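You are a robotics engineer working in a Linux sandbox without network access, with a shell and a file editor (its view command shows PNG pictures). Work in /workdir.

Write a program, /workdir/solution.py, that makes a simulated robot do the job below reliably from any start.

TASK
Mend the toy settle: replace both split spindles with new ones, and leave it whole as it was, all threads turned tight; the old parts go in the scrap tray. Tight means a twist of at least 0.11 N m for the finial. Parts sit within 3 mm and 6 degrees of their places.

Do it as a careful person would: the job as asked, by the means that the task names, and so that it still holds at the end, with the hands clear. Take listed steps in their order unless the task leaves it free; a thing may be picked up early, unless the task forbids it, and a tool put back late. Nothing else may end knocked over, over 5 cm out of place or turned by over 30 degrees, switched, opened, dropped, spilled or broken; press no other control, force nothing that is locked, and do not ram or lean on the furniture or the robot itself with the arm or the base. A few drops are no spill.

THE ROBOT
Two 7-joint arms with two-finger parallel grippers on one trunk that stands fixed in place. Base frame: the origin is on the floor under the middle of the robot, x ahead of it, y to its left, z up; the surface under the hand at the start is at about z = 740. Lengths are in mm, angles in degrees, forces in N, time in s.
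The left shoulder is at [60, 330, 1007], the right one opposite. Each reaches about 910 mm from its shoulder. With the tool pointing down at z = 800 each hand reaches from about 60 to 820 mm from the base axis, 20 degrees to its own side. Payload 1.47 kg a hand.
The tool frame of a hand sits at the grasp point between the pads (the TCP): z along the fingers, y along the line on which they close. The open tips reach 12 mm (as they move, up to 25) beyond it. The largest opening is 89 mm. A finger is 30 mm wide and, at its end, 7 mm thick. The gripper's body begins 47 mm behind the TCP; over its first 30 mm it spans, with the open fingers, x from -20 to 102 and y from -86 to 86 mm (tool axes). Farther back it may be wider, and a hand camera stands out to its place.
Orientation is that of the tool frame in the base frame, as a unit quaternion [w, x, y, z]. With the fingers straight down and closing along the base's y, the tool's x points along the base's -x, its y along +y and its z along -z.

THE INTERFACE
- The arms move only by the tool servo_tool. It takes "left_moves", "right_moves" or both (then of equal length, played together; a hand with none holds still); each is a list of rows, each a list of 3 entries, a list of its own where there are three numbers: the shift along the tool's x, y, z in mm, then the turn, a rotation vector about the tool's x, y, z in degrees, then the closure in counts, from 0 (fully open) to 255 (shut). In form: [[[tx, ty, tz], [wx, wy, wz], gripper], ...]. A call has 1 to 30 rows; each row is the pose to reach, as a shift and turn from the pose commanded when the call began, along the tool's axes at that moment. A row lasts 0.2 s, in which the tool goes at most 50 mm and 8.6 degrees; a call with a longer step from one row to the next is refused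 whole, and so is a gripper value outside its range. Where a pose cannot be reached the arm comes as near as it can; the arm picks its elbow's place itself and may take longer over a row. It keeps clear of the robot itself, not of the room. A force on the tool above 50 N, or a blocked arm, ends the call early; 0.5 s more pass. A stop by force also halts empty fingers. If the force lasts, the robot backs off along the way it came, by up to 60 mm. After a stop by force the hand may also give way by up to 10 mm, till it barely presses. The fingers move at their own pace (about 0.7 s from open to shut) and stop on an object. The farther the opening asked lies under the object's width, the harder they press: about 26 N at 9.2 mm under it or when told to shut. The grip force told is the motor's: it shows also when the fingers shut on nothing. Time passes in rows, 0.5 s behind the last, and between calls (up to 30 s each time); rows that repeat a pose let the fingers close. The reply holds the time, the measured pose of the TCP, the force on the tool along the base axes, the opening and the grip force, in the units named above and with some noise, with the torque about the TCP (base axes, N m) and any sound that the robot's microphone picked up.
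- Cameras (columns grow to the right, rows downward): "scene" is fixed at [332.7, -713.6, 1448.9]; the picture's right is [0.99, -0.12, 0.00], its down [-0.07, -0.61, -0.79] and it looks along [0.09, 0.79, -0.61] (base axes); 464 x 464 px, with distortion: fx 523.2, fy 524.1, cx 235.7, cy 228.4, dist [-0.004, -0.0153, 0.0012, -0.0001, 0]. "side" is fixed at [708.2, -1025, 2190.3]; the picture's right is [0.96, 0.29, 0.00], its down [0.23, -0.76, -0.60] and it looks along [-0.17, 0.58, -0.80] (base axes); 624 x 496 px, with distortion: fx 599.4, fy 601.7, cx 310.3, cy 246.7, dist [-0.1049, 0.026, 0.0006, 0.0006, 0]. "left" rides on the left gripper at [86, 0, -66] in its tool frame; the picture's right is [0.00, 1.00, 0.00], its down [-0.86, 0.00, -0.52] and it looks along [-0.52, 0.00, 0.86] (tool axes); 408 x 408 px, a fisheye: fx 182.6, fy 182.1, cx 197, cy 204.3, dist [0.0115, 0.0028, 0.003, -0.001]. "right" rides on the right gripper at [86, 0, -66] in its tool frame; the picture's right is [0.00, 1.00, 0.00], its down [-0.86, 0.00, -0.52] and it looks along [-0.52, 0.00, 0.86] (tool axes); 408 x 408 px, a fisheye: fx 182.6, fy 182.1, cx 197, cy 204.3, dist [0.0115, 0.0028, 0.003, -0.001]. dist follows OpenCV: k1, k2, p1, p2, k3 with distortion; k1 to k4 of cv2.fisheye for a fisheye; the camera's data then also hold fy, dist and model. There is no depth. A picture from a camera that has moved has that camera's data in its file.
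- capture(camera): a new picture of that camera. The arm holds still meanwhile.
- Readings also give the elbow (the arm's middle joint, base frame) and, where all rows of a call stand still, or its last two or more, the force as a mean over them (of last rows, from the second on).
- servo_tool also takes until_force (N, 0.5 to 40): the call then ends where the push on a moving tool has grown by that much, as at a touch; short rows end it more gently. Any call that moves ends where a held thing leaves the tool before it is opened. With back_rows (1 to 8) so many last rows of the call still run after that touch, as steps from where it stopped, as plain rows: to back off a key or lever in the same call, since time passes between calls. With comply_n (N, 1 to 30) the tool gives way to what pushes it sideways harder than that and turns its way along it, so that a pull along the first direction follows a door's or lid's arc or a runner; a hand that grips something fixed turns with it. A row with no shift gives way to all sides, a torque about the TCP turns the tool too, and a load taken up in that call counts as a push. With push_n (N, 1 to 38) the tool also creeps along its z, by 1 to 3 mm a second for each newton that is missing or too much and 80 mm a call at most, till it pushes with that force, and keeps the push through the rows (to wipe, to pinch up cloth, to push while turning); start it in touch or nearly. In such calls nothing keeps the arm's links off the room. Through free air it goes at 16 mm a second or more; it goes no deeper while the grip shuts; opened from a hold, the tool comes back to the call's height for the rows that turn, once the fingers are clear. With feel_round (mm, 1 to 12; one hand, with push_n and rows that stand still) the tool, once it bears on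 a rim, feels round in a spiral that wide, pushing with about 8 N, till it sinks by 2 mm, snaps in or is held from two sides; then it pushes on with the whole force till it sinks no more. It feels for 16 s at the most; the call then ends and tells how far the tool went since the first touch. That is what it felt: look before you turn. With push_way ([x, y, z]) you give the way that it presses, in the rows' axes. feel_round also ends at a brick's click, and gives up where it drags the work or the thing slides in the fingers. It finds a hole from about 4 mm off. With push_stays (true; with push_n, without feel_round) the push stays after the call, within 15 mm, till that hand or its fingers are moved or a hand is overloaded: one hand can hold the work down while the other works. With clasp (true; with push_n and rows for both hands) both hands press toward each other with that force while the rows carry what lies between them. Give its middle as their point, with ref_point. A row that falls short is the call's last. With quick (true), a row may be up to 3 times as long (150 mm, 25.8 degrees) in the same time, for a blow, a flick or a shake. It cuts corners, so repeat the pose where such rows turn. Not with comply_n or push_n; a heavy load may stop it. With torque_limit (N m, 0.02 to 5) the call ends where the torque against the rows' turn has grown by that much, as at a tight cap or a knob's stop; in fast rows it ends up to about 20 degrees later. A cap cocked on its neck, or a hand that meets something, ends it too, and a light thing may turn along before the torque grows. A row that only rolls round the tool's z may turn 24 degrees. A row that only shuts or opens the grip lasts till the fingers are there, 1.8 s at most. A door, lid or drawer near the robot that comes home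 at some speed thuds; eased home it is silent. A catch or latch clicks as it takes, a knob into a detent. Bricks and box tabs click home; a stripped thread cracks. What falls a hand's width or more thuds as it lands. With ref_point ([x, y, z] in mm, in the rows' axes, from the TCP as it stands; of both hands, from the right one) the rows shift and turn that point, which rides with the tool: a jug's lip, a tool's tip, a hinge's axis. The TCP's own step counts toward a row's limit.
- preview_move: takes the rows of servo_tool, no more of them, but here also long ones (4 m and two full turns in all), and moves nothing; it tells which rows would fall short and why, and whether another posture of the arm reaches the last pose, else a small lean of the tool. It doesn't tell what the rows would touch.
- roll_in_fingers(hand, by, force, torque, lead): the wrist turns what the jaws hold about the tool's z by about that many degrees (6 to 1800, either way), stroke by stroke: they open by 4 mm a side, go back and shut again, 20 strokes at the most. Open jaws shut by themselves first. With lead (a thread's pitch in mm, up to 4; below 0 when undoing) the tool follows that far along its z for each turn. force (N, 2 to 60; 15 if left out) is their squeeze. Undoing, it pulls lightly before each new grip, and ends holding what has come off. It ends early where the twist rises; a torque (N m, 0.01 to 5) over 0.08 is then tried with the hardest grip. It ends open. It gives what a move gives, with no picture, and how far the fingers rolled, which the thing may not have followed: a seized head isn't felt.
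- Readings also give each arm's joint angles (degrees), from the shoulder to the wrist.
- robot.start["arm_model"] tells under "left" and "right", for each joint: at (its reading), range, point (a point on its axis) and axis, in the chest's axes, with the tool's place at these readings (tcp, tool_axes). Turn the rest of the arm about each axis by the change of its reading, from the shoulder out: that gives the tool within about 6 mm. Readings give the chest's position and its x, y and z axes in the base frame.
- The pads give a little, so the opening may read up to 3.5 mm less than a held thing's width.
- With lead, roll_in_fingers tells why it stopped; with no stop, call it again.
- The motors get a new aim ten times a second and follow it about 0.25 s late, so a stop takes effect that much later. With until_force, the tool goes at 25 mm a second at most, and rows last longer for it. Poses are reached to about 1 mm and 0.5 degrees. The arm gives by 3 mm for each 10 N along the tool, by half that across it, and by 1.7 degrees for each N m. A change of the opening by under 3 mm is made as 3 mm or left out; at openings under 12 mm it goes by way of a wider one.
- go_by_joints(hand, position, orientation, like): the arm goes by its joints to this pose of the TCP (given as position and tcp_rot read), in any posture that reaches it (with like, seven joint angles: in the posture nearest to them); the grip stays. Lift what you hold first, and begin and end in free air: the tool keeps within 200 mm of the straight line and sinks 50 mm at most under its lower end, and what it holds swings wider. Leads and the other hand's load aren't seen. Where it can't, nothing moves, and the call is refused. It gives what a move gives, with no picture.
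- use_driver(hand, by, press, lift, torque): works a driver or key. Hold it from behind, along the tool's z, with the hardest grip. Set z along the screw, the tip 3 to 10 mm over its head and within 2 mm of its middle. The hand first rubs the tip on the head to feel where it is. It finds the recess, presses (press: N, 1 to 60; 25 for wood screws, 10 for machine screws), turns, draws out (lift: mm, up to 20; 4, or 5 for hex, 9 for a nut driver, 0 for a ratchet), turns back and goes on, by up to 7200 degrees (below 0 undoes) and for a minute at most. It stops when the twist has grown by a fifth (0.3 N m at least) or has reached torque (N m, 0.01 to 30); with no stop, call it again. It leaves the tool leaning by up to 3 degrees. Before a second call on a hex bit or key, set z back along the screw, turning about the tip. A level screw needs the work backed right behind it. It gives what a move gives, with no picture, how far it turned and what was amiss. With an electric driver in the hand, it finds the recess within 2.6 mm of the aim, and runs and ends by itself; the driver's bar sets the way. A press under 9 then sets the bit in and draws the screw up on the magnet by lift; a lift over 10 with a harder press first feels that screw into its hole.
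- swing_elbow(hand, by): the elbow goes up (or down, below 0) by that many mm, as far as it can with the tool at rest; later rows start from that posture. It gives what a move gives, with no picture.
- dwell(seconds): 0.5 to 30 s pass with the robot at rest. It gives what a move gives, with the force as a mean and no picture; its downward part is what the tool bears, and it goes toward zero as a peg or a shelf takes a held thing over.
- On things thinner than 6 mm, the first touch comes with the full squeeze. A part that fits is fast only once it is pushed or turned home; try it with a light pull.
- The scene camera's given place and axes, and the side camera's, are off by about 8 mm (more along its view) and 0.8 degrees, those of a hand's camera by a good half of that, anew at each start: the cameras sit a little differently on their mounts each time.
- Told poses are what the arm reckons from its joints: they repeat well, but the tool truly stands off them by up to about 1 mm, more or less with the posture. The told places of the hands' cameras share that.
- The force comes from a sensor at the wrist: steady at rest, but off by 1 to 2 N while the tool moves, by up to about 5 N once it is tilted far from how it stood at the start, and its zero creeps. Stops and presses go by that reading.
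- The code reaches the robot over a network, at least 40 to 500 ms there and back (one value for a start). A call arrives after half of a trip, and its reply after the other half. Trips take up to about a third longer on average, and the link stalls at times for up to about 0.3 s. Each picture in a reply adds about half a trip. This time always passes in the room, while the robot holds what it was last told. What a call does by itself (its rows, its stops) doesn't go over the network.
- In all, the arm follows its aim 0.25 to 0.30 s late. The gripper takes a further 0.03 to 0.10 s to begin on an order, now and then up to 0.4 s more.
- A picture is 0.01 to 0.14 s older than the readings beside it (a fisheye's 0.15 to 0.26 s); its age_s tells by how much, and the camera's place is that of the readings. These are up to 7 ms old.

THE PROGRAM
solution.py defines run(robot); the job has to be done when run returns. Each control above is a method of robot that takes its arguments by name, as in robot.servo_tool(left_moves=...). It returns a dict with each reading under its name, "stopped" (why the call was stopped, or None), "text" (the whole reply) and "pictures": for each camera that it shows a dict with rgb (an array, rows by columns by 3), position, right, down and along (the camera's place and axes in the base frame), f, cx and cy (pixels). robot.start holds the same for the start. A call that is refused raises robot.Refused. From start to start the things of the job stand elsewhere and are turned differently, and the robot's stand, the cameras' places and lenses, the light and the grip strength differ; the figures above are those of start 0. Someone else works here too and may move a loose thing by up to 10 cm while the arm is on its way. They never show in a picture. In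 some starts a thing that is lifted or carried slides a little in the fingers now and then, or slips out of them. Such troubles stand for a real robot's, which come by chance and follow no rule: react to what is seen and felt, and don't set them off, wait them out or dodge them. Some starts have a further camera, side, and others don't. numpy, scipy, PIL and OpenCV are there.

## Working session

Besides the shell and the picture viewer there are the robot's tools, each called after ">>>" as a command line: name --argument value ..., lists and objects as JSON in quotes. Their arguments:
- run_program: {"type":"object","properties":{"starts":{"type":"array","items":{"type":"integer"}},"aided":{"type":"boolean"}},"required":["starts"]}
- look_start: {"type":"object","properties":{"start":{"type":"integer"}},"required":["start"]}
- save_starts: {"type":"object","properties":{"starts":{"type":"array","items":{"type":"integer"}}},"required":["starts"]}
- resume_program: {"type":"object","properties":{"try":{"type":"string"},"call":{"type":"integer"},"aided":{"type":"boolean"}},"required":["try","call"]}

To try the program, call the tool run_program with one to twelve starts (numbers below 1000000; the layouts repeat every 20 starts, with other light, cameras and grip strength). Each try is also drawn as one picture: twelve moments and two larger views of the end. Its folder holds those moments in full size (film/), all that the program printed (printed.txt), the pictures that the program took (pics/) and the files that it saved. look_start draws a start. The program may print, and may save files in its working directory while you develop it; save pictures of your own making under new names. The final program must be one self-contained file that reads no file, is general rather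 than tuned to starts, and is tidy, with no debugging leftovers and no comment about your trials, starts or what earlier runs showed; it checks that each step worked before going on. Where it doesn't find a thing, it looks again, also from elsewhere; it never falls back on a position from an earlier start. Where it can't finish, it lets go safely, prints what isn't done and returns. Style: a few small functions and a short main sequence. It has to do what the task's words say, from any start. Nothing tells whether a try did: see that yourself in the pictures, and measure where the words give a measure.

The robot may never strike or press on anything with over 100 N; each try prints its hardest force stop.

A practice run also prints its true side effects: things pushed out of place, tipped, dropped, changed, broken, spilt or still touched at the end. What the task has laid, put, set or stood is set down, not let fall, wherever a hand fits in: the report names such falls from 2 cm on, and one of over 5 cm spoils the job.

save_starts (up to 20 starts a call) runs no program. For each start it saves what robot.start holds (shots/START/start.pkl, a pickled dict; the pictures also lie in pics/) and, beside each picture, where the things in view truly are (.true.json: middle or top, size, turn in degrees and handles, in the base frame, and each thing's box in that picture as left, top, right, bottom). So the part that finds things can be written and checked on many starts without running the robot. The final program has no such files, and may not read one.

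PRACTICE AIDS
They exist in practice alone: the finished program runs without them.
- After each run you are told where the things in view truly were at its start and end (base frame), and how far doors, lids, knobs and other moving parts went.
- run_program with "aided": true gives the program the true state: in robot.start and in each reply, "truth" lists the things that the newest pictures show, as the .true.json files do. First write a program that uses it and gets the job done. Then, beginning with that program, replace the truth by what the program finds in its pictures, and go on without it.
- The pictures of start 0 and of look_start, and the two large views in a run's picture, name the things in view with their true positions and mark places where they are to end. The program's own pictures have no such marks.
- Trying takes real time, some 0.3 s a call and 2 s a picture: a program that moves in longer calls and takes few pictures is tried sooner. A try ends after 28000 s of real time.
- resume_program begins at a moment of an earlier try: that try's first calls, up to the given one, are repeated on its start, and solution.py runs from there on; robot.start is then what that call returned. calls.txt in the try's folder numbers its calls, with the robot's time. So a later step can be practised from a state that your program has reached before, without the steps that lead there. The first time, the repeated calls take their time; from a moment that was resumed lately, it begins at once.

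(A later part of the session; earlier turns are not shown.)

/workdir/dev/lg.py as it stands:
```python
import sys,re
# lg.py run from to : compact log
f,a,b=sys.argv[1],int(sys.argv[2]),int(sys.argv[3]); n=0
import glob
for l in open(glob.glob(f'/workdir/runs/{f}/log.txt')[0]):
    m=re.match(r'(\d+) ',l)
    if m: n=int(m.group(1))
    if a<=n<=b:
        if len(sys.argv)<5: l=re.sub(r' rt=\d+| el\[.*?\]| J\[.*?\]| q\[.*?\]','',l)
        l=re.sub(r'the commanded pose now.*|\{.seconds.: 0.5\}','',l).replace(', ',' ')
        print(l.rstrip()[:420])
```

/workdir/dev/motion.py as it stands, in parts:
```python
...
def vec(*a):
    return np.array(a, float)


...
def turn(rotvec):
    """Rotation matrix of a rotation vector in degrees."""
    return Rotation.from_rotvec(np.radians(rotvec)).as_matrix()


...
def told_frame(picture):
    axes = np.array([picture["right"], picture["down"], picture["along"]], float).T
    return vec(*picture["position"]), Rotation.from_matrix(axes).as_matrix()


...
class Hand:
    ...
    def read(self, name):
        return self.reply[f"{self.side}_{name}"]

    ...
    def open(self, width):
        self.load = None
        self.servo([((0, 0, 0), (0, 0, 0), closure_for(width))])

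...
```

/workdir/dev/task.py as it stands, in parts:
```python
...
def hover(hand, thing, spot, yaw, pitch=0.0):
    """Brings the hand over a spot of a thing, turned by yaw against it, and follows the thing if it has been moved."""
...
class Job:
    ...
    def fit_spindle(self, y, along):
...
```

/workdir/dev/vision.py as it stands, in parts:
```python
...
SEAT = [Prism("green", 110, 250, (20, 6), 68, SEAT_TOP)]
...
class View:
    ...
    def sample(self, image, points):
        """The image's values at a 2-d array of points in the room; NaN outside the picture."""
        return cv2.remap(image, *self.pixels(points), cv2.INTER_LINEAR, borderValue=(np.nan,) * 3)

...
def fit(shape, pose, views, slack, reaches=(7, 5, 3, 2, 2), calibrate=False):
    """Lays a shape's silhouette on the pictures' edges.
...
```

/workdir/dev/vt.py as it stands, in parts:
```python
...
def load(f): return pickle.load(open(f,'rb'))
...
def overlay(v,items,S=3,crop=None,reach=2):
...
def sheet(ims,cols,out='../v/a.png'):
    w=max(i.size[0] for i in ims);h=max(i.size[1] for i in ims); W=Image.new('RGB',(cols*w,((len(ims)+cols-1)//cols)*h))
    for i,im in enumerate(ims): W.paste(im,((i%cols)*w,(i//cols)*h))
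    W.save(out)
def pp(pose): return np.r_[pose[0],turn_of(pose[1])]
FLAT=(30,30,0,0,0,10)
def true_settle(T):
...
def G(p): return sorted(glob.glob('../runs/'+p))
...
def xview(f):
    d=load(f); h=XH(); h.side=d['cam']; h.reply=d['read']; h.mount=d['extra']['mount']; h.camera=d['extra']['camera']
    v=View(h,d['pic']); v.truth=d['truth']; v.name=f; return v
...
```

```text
truly, at the end (base frame, mm): toy settle seat middle [411.0, 139.0, 841.0], turned -90.0 degrees; cream spindle middle [447.0, 211.0, 867.0], turned -90.0 degrees; cream spindle middle [463.0, 235.0, 758.0], turned -102.0 degrees; cream spindle middle [448.0, 139.0, 867.0], turned -105.0 degrees; cream spindle middle [447.0, 103.0, 867.0], turned -62.0 degrees; cream spindle middle [448.0, 67.0, 867.0], turned -76.0 degrees; crest rail middle [412.0, 132.0, 840.0], turned -87.0 degrees; finial middle [374.0, 231.0, 844.0], turned 122.0 degrees; finial middle [368.0, 47.0, 844.0], turned 121.0 degrees; split spindle middle [491.0, 194.0, 747.0], turned -150.0 degrees; split spindle middle [398.0, -40.0, 748.0], turned -92.0 degrees; scrap top [563.0, -140.0, 745.0], turned -101.0 degrees; stubby wax brush middle [315.0, -200.0, 783.0], turned -90.0 degrees; scrap tray middle [563.0, -140.0, 755.0], turned -101.0 degrees; brown wax pot middle [355.0, -260.0, 766.0], turned -90.0 degrees; wax pot lid middle [270.0, -260.0, 746.0], turned -90.0 degrees
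   (trouble t=286.7 call 170: a part slipped out of the left hand (injected) in set_down.travel.go)
take_off_finial (108.0,) 98 a part slipped out of the left hand (injected)
   (trouble t=309.0 call 185: a part slipped out of the left hand (injected) in drop.take_off_rail.go)
take_off_rail () 65 a part slipped out of the left hand (injected)
   (trouble t=343.9 call 207: a part slipped out of the right hand (injected) in drop.scrap_spindle.go)
scrap_spindle (-72, 0) 165 a part slipped out of the right hand (injected)
   (trouble t=371.0 call 225: a part slipped out of the right hand (injected) in drop.scrap_spindle.go)
scrap_spindle (36, 0) 88 a part slipped out of the right hand (injected)
   (trouble t=408.9 call 252: a part slipped out of the left hand (injected) in hover.travel.go)
fit_spindle (36, 25) 45 a part slipped out of the left hand (injected)
   (trouble t=461.9 call 288: a part slipped out of the left hand (injected) in fit_spindle.feel_in.go)
fit_spindle (-72, -25) 311 a part slipped out of the left hand (injected)
settle [411.9 139.2 740. ] -0.3
t 547.8 calls 353 real 612

start 17: the program ran to its end; ended at 610 s after 338 calls; force stops 0; side effects: ws rail on the floor; ws split4 was dropped, not set down; ws split1 was dropped, not set down; split spindle was let fall 15 cm into its place; picture: runs/022_start17/film.png
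truly, at the start (base frame, mm): toy settle seat middle [460.0, 140.0, 841.0], turned -90.0 degrees; cream spindle middle [496.0, 212.0, 867.0], turned -90.0 degrees; cream spindle middle [540.0, 395.0, 805.0], turned -90.0 degrees; cream spindle middle [496.0, 140.0, 867.0], turned -90.0 degrees; cream spindle middle [496.0, 104.0, 867.0], turned -90.0 degrees; cream spindle middle [540.0, 345.0, 805.0], turned -90.0 degrees; crest rail middle [496.0, 140.0, 928.0], turned -90.0 degrees; finial middle [496.0, 248.0, 950.0], turned -90.0 degrees; finial middle [496.0, 32.0, 950.0], turned -90.0 degrees; split spindle middle [496.0, 176.0, 867.0], turned -90.0 degrees; split spindle middle [496.0, 68.0, 867.0], turned -90.0 degrees; scrap top [606.0, -134.0, 745.0], turned -55.0 degrees; stubby wax brush middle [365.0, -200.0, 783.0], turned -90.0 degrees; brown wax pot middle [405.0, -260.0, 766.0], turned -90.0 degrees; wax pot lid middle [320.0, -260.0, 746.0], turned -90.0 degrees; white wax pot middle [405.0, -340.0, 766.0], turned -90.0 degrees
truly, at the end (base frame, mm): toy settle seat middle [461.0, 140.0, 841.0], turned -89.0 degrees; cream spindle middle [496.0, 212.0, 867.0], turned -88.0 degrees; cream spindle middle [555.0, 247.0, 748.0], turned 7.0 degrees; cream spindle middle [497.0, 140.0, 867.0], turned -89.0 degrees; cream spindle middle [498.0, 104.0, 867.0], turned -89.0 degrees; cream spindle middle [549.0, 35.0, 748.0], turned -1.0 degrees; crest rail middle [288.0, 138.0, 32.0], turned -121.0 degrees; finial middle [428.0, 231.0, 844.0], turned 101.0 degrees; finial middle [428.0, 48.0, 844.0], turned 132.0 degrees; split spindle middle [507.0, -77.0, 748.0], turned -161.0 degrees; split spindle middle [446.0, -155.0, 748.0], turned -90.0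 degrees; scrap top [606.0, -134.0, 745.0], turned -55.0 degrees; stubby wax brush middle [365.0, -200.0, 783.0], turned -90.0 degrees; scrap tray middle [606.0, -134.0, 755.0], turned -55.0 degrees; brown wax pot middle [405.0, -260.0, 766.0], turned -90.0 degrees; wax pot lid middle [320.0, -260.0, 746.0], turned -90.0 degrees
   (trouble t=233.3 call 129: a part slipped out of the left hand (injected) in set_down.travel.go)
take_off_finial (-108.0,) 115 a part slipped out of the left hand (injected)
   (trouble t=358.9 call 186: a part slipped out of the left hand (injected) in drop.take_off_rail.go)
take_off_rail () 156 a part slipped out of the left hand (injected)
   (trouble t=400.0 call 208: a part slipped out of the right hand (injected) in hover.travel.go)
scrap_spindle (-72, 0) 187 a part slipped out of the right hand (injected)
   (trouble t=431.0 call 226: a part slipped out of the right hand (injected) in drop.scrap_spindle.go)
scrap_spindle (36, 0) 241 a part slipped out of the right hand (injected)
   (trouble t=472.2 call 251: a part slipped out of the left hand (injected) in hover.travel.go)
fit_spindle (36, 25) 75 a part slipped out of the left hand (injected)
   (trouble t=507.8 call 273: a part slipped out of the left hand (injected) in drop.fit_spindle.go)
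fit_spindle (-72, -25) 247 a part slipped out of the left hand (injected)
settle [459.9 140.  740. ] 0.5
t 609.0 calls 338 real 667
```

```bash
cd /workdir/dev; python3 lg.py 022_start5 262 277 1 | grep -E "fit|capture|TROUBLE" | tail -14; cat > m2.py <<'E'
exec(open('vt.py').read())
ims=[]
for f,yy in ((G('022_start5/snap*fit_spindle.hover.find*')[-1],45.1),(G('022_start0/snap*fit_spindle.hover.find*')[-1],42.7)):
    v=xview(f); p=true_settle(v.truth); print(f,pp(p))
    q,s=fit(SEAT,p,[v],FLAT); print(pp(q),s)
    ims.append(overlay(v,[(SEAT,p)],S=2,reach=7))
sheet(ims,2)
E
python3 m2.py
```

```text
263 capture left snap_037_take_new_spindle.hover.find
      fit seen_in BLOCK [526.6 254.8 740.0] [0.0 0.0 -3.2] 0.77
      fit seen_in BLOCK [526.6 254.8 740.0] [0.0 0.0 -3.2] 0.77
      fit seen_in BLOCK [529.5 308.9 740.0] [-0.0 -0.0 -2.8] 0.37
266 capture left snap_038_take_new_spindle
      fit confirm BLOCK [527.0 255.5 740.0] [0.0 0.0 -3.5] 0.53
272 capture left snap_039_fit_spindle.hover.find
      fit seen_in SEAT [409.2 45.1 740.0] [-0.0 -0.0 -0.0] 0.55
      fit seen_in SEAT [382.2 45.5 740.0] [-0.0 -0.0 -0.7] 0.26
276 capture left snap_040_drop.fit_spindle
      fit confirm SEAT [409.9 39.1 740.0] [-0.0 -0.0 -0.2] 0.60
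!!! TROUBLE ('the settle has moved',) in drop.fit_spindle.confirm
../runs/022_start5/snap_039_fit_spindle.hover.find.pkl [410.  39. 740.   0.   0.   0.]
[409.15  45.07 740.     0.    -0.    -0.03] 0.5545977011494253
../runs/022_start0/snap_039_fit_spindle.hover.find.pkl [410.75  41.   740.     0.     0.     0.  ]
[410.06  47.82 740.    -0.    -0.    -0.1 ] 0.735632183908046
```

View /workdir/v/a.png

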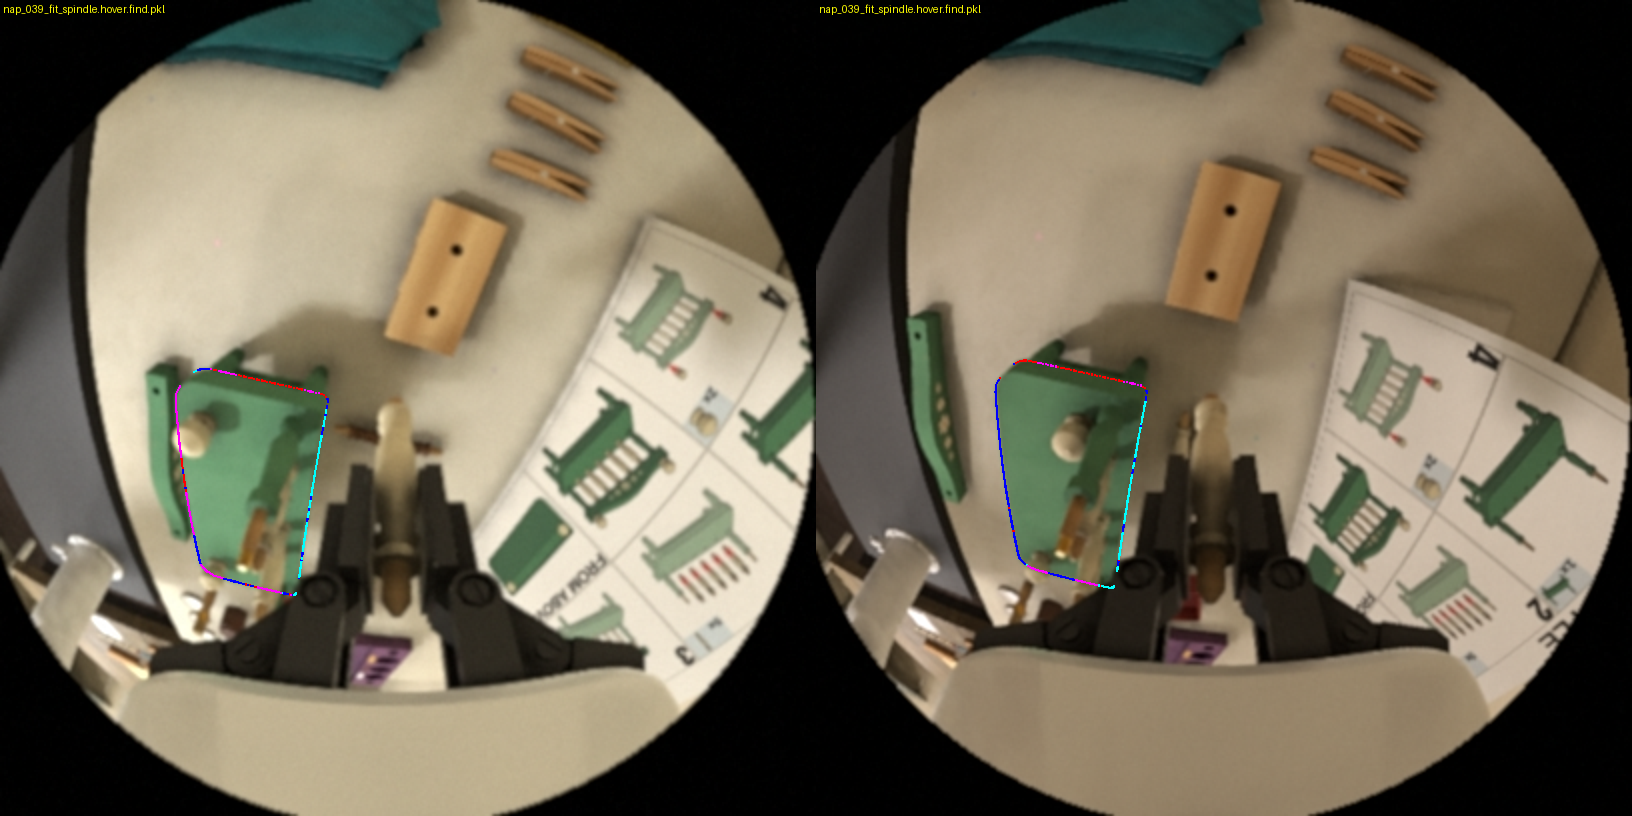

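```bash
cd /workdir/dev; cat > m2.py <<'E'
exec(open('vt.py').read())
fs=G('022_start0/snap*search*')
ims=[]
for f in fs[-2:]:
    v=xview(f); p=true_settle(v.truth)
    ims.append(overlay(v,[(SEAT,p)],S=2,reach=7))
sheet(ims,2)
ims=[]
for f in G('022_start0/snap*hand*'):
    d=load(f); print(f,d['read']['right_position'],d['read']['right_gripper_width'])
    ims.append(Image.fromarray(d['pic']['rgb']).resize((928,928),Image.BICUBIC))
sheet([ims[0],ims[2]],2,'../v/b.png')
E
python3 m2.py
```

```text
../runs/022_start0/snap_010_hand-180_22.pkl [379.7, -280.6, 1000.1] 21.7
../runs/022_start0/snap_011_hand-180_45.pkl [379.7, -280.6, 1000.1] 44.4
../runs/022_start0/snap_012_hand-90_22.pkl [379.6, -279.3, 1000.2] 21.7
../runs/022_start0/snap_013_hand-90_45.pkl [379.6, -279.3, 1000.2] 44.4
```

View /workdir/v/a.png

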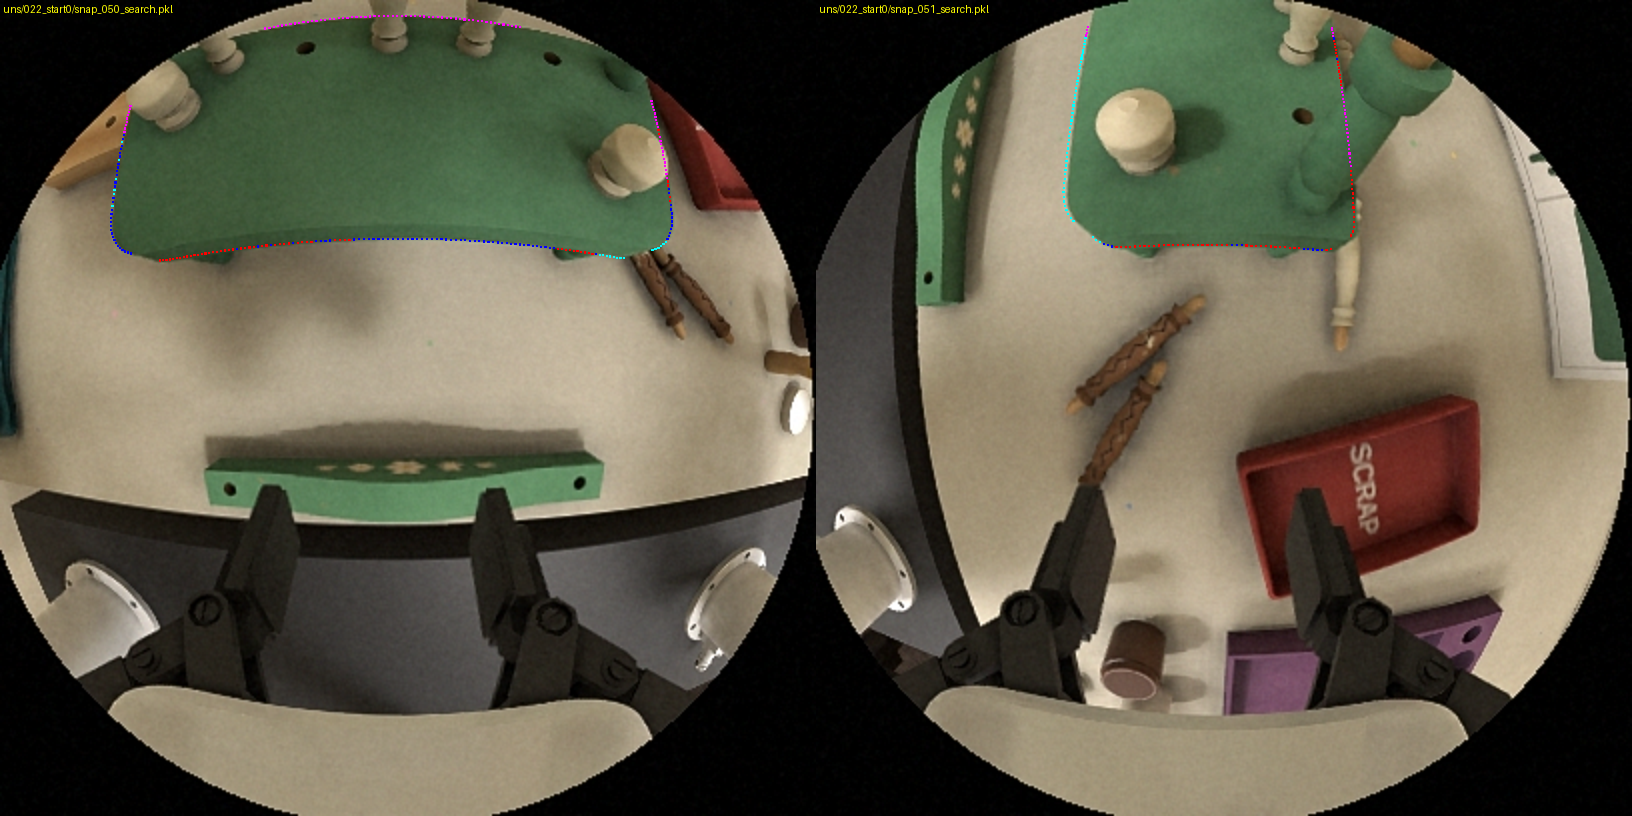

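View /workdir/v/b.png

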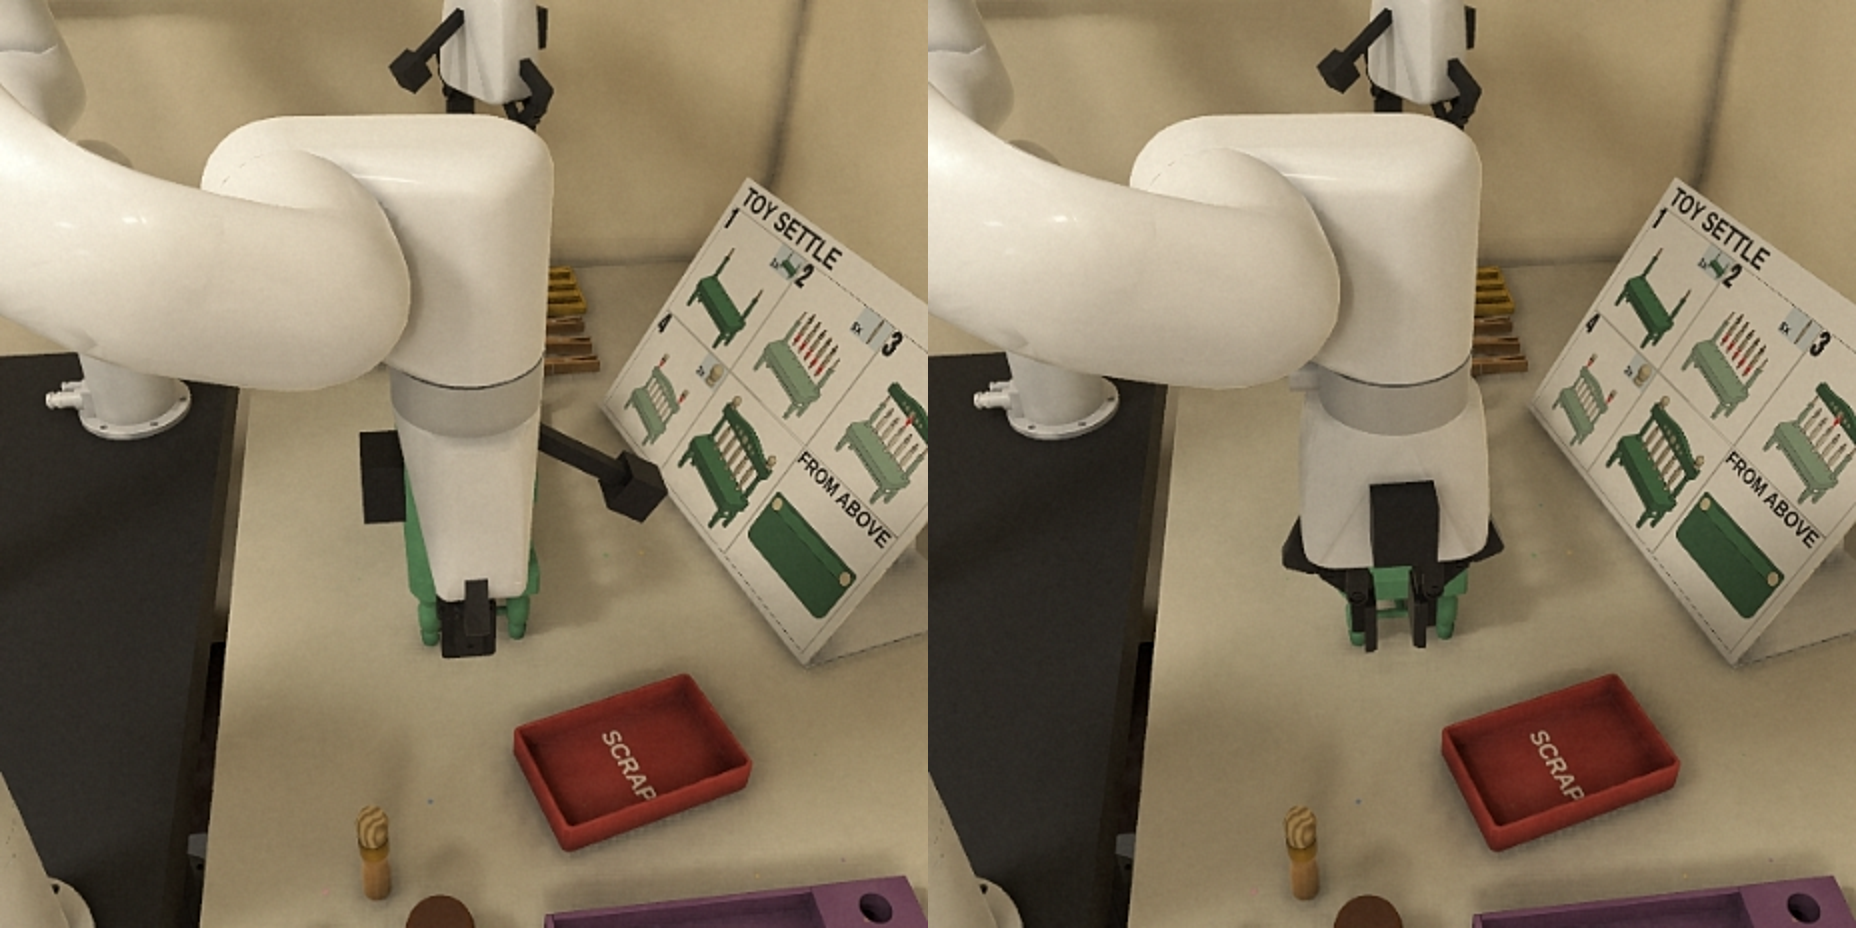

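```bash
cd /workdir/dev; cat > m3.py <<'E'
exec(open('vt.py').read())
def proj(p,pts,d=(0,0,0)):
    eye,A=told_frame(p); x,y,z=((pts-eye-d)@A).T
    uv,_=cv2.projectPoints(np.c_[x,y,z],np.zeros(3),np.zeros(3),np.array([[p['f'],0,p['cx']],[0,p['fy'],p['cy']],[0,0,1.]]),np.array(p['dist'],float))
    return uv[:,0]
def box(lo,hi):
    import itertools
    c=np.array(list(itertools.product(*zip(lo,hi))),float)
    return [(c[i],c[j]) for i in range(8) for j in range(i) if bin(i^j).count('1')==1]
ims=[]
for f in G('022_start0/snap*hand*')[::1]:
    d=load(f); r=d['read']; w=r['right_gripper_width']; q=r['right_tcp_rot']; A=Rotation.from_quat([*q[1:],q[0]]).as_matrix(); P=np.array(r['right_position'])
    S=5; im=Image.fromarray(d['pic']['rgb']).resize((464*S,464*S),Image.BICUBIC); dr=ImageDraw.Draw(im)
    B=[((-15,w/2,-35),(15,w/2+7,22)),((-15,-w/2-7,-35),(15,-w/2,22)),((-20,-70,-77),(20,70,-47)),((-38,-48,-150),(38,48,-77)),((72,-14,-85),(102,14,-55))]
    off=proj(d['pic'],P[None])[0]
    for k,(lo,hi) in enumerate(B):
        for a,b in box(lo,hi):
            u=(proj(d['pic'],P+np.array([a,b])@A.T)+.5)*S
            dr.line([*u[0],*u[1]],fill=[(255,0,0),(255,0,0),(0,0,255),(0,200,0),(255,0,255)][k])
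    ims.append(im.crop([int(c*S) for c in (off[0]-70,off[1]-170,off[0]+110,off[1]+40)]))
sheet([ims[0],ims[2]],2); sheet([ims[1],ims[3]],2,'../v/b.png')
E
python3 m3.py
```

```text
(no output)
```

View /workdir/v/a.png

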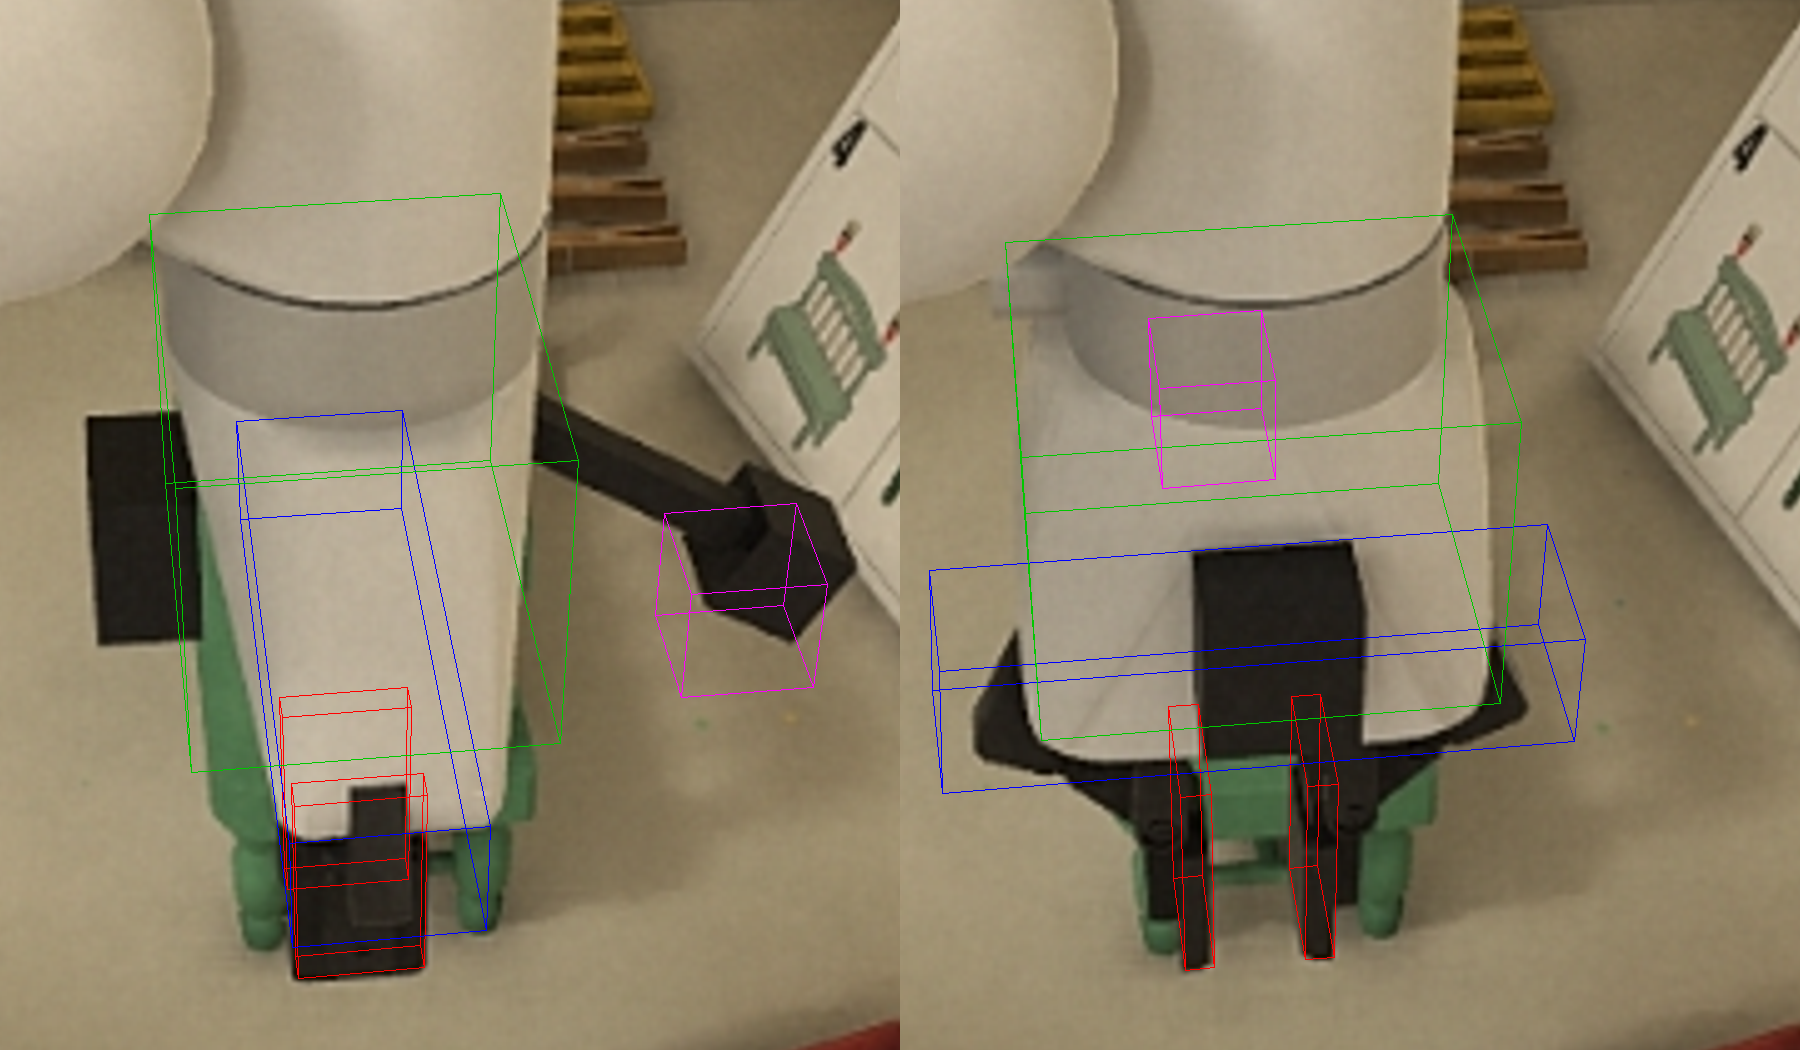

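```bash
cd /workdir/dev; cat > m4.py <<'E'
exec(open('vt.py').read())
import re
rows={}
for run in sorted(G('022_start*'),key=lambda s:int(s.split('start')[1])):
    T={}
    for f in sorted(glob.glob(run+'/snap*search*')):
        for t in load(f)['truth']:
            if 'centre' in t: T[(t['name'],tuple(np.round(np.array(t['centre'])/6)))]=t
    s=[t for t in T.values() if t['name']=='toy settle seat'][0]; c=np.array(s['centre'][:2]+[740])
    for t in T.values():
        p=np.array(t['centre'])-c
        if t['name'] in('finial','crest rail','split spindle','cream spindle'):
            if 'spindle' in t['name'] and abs(p[2]-127)<3 and abs(p[0]-36)<4: continue
            if t['name']=='finial' and abs(p[0]+33)<4 and abs(abs(p[1])-92)<4 and t['tilt']<3: continue
            rows.setdefault(t['name'],[]).append(f"{run.split('start')[1]}:{p.astype(int).tolist()} y{t['yaw']:.0f} t{t['tilt']}")
for k,v in rows.items(): print(k,*v,sep='\n   ')
print([t for t in T.values() if t['name']=='split spindle'][0])
E
python3 m4.py; grep -h "DROP" ../runs/022_start{0,3,6,8,17}/log.txt | tr '\n' ' '
```

```text
cream spindle
   0:[96, 20, 8] y7 t90
   0:[82, -115, 8] y-5 t90
   1:[70, -111, 8] y-14 t90
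   2:[91, 43, 8] y-178 t90
   3:[182, 93, 8] y21 t90
   3:[82, -54, 8] y-3 t90
   4:[38, 151, 8] y25 t90
   4:[97, 24, 8] y7 t90
   5:[-79, -48, 8] y-163 t90
   5:[65, -40, 8] y-172 t90
   6:[85, 43, 8] y-1 t90
   6:[81, -89, 8] y-5 t90
   7:[86, 21, 8] y-1 t90
   7:[-40, 70, 8] y149 t90
   8:[82, -25, 8] y-5 t90
   11:[119, 107, 8] y-150 t90
   11:[84, 22, 8] y-2 t90
   13:[52, 96, 18] y-102 t106
   17:[94, 107, 8] y7 t90
   17:[88, -105, 8] y-1 t90
crest rail
   0:[-184, -9, 20] y-89 t0
   1:[-104, -40, 20] y-93 t0
   2:[-148, -49, 20] y-99 t0
   3:[-15, 5, 108] y-75 t177
   4:[-105, -38, 20] y-91 t0
   5:[-115, -43, 20] y-91 t0
   6:[-141, -19, 12] y-121 t90
   7:[-140, -68, 20] y-89 t0
   8:[-309, -68, -682] y96 t90
   11:[6, -10, 110] y-94 t126
   13:[1, -7, 100] y-87 t90
   17:[-173, -2, -708] y-121 t165
finial
   0:[12, 93, 104] y95 t0
   0:[-24, -91, 104] y119 t0
   1:[-140, 106, 16] y62 t180
   2:[-89, -137, 15] y47 t144
   3:[-67, 120, 13] y-98 t90
   3:[-343, -147, 12] y108 t90
   6:[16, -87, 104] y125 t0
   7:[-4, -97, 104] y124 t0
   8:[340, 449, -727] y46 t90
   11:[-11, 101, 104] y120 t0
   11:[-40, -91, 104] y122 t0
   13:[-37, 92, 104] y122 t0
   13:[-43, -92, 104] y121 t0
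split spindle
   0:[-56, -223, 8] y-33 t90
   0:[-45, -174, 8] y-51 t90
   1:[-10, -177, 8] y-92 t90
   1:[103, -253, 13] y79 t90
   2:[157, -53, 8] y-121 t90
   2:[-9, -171, 8] y-93 t90
   3:[-161, -80, 8] y31 t90
   3:[-12, -190, 8] y-92 t90
   4:[37, -237, 20] y86 t72
   4:[-1, -192, 8] y-90 t90
   5:[116, 56, 8] y-92 t90
   5:[189, -62, 8] y82 t90
   6:[-14, -191, 8] y-89 t90
   6:[100, -251, 13] y-78 t90
   7:[42, -58, 95] y80 t90
   7:[103, -72, 8] y-88 t90
   8:[-6, -179, 8] y-92 t90
   8:[103, -286, 28] y-55 t113
   11:[-2, 73, 8] y-62 t90
   13:[80, 55, 7] y-150 t90
   13:[-13, -179, 8] y-92 t90
   17:[46, -217, 8] y-161 t90
   17:[-15, -295, 8] y-90 t90
{'name': 'split spindle', 'centre': [507.0, -77.0, 748.0], 'size': [15.0, 15.0, 109.0], 'yaw': -161.0, 'tilt': 90, 'foot_top_z': [739.0, 756.0]}
### DROP at [378. -52. 986.] ### DROP at [333.  13. 898.] ### DROP at [396. -84. 929.] ### DROP at [ 464. -208.  930.] ### DROP at [500.  93. 947.] ### DROP at [500.  -2. 948.] ### DROP at [378. 134. 912.] ### DROP at [412.  42. 990.] ### DROP at [ 392. -147.  911.] ### DROP at [393. -91. 918.] ### DROP at [499. 164. 956.] ### DROP at [500.  33. 949.] ### DROP at [ 377.    0. 1000.] ### DROP at [334.  66. 898.] ### DROP at [ 530. -156.  874.] ### DROP at [395. -97. 925.] ### DROP at [497. 186. 953.] ### DROP at [500.  52. 946.] ### DROP at [ 493.  135. 1000.] ### DROP at [418.   7. 881.] ### DROP at [ 643. -220.  930.] ### DROP at [ 491. -144.  910.] ### DROP at [599.  76. 945.] ### DROP at [426.  47. 931.] ### DROP at [368. 104. 882.] ### DROP at [441. -52. 930.] ### DROP at [442. -24. 914.] ### DROP at [548. 307. 965.] ### DROP at [551.  85. 947.] 
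```

```bash
cd /workdir/dev; cat > slips.py <<'E'
import sys,re,glob,numpy as np
for f in sorted(glob.glob('/workdir/runs/0[12]*/log.txt')):
    rows=[]
    for l in open(f):
        m=re.match(r'(\d+) (\w+) .*? t=([\d.]+) rt=\d+ ([lr]) \[(.*?)\].* w([\d.]+)/([\d.]+) .*J\[.*?\] ?(.*)',l)
        if m: rows.append((int(m[1]),float(m[3]),m[4],np.array(eval(m[5])),float(m[6]),float(m[7]),m[8]))
        elif l.startswith('!!!') and 'slipped' in l and 'injected' not in l:
            i=len(rows)-1; j=i-1
            while j>0 and not (rows[j][5]<5 and rows[j][4]>25.5): j-=1
            print(f[14:-8],'w',rows[j+1][4],' -> '.join(str(r[3].astype(int).tolist()) for r in rows[j+1:i+1] if r[2]==rows[i][2])[-200:],re.findall(r'row \d+',rows[i][6]))
E
python3 slips.py
```

```text
018_start19 w 24.1 [252, -71, 774] -> [252, -71, 911] ['row 4']
018_start21 w 24.1 [250, -70, 774] -> [250, -70, 1003] -> [289, 38, 1005] ['row 3']
018_start26 w 23.9 [250, -21, 774] -> [249, -20, 1004] -> [289, 88, 1004] -> [289, 87, 1004] -> [379, 87, 1005] ['row 3']
018_start29 w 14.8 [434, -31, 877] -> [434, -31, 900] -> [404, -32, 1029] -> [404, -31, 1029] -> [460, -176, 1029] ['row 8']
018_start8 w 24.0 [353, -72, 773] -> [354, -72, 1003] -> [390, 40, 1005] ['row 3']
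019_start19 w 14.9 [515, 292, 840] -> [515, 292, 862] -> [516, 292, 1054] -> [516, 292, 1054] -> [425, -32, 1055] -> [425, -32, 1055] -> [447, -31, 1030] ['row 3']
019_start34 w 24.1 [447, 38, 941] -> [446, 38, 983] -> [270, -59, 983] ['row 14']
020_start28 w 14.9 [590, 245, 840] -> [591, 244, 862] -> [590, 245, 964] -> [599, 207, 964] -> [599, 207, 964] -> [601, 78, 945] ['row 9']
020_start35 w 24.0 [444, 40, 941] -> [444, 40, 987] -> [408, 41, 988] -> [271, -2, 828] ['row 14']
021_start39 w 14.8 [436, -33, 877] -> [436, -32, 900] -> [399, -32, 945] -> [390, -150, 910] ['row 15']
021_start50 w 24.1 [446, 40, 942] -> [446, 40, 987] -> [410, 40, 989] -> [270, -9, 824] -> [266, -44, 804] -> [266, -45, 1054] []
022_start2 w 14.7 [510, 289, 839] -> [510, 289, 861] -> [511, 289, 964] -> [498, 206, 964] -> [498, 206, 964] -> [499, 123, 952] ['row 6']
```

```bash
cd /workdir/dev; cat > lost.py <<'E'
exec(open('vt.py').read())
def scene(n,run='022'):
    V=[xview(f) for f in G(f'{run}_start{n}/snap*search*')]
    T={}
    for v in V:
        for t in v.truth:
            if 'centre' in t: T[(t['name'],tuple(np.round(np.array(t['centre'])/6)))]=t
    T=list(T.values()); s=[t for t in T if t['name']=='toy settle seat'][0]
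    return V,T,(vec(*s['centre'][:2],740),turn([0,0,s['yaw']+90]))
NS=[0,1,2,3,4,5,6,7,8,11,13,17]
E
cat > m5.py <<'E'
exec(open('lost.py').read())
ims=[]
for n in (3,11,13):
    V,T,S=scene(n)
    for v in (V[0],V[2],V[3],V[7]):
        x,y=np.meshgrid(np.arange(-230,230,1.0),np.arange(320,-320,-1.0))
        P=np.dstack([x+S[0][0],y+S[0][1],0*x+748])
        im=np.nan_to_num(v.sample(v.rgb,P))*200
        ims.append(Image.fromarray(np.clip(im,0,255).astype(np.uint8)))
sheet(ims,4)
E
python3 m5.py
```

```text
(no output)
```

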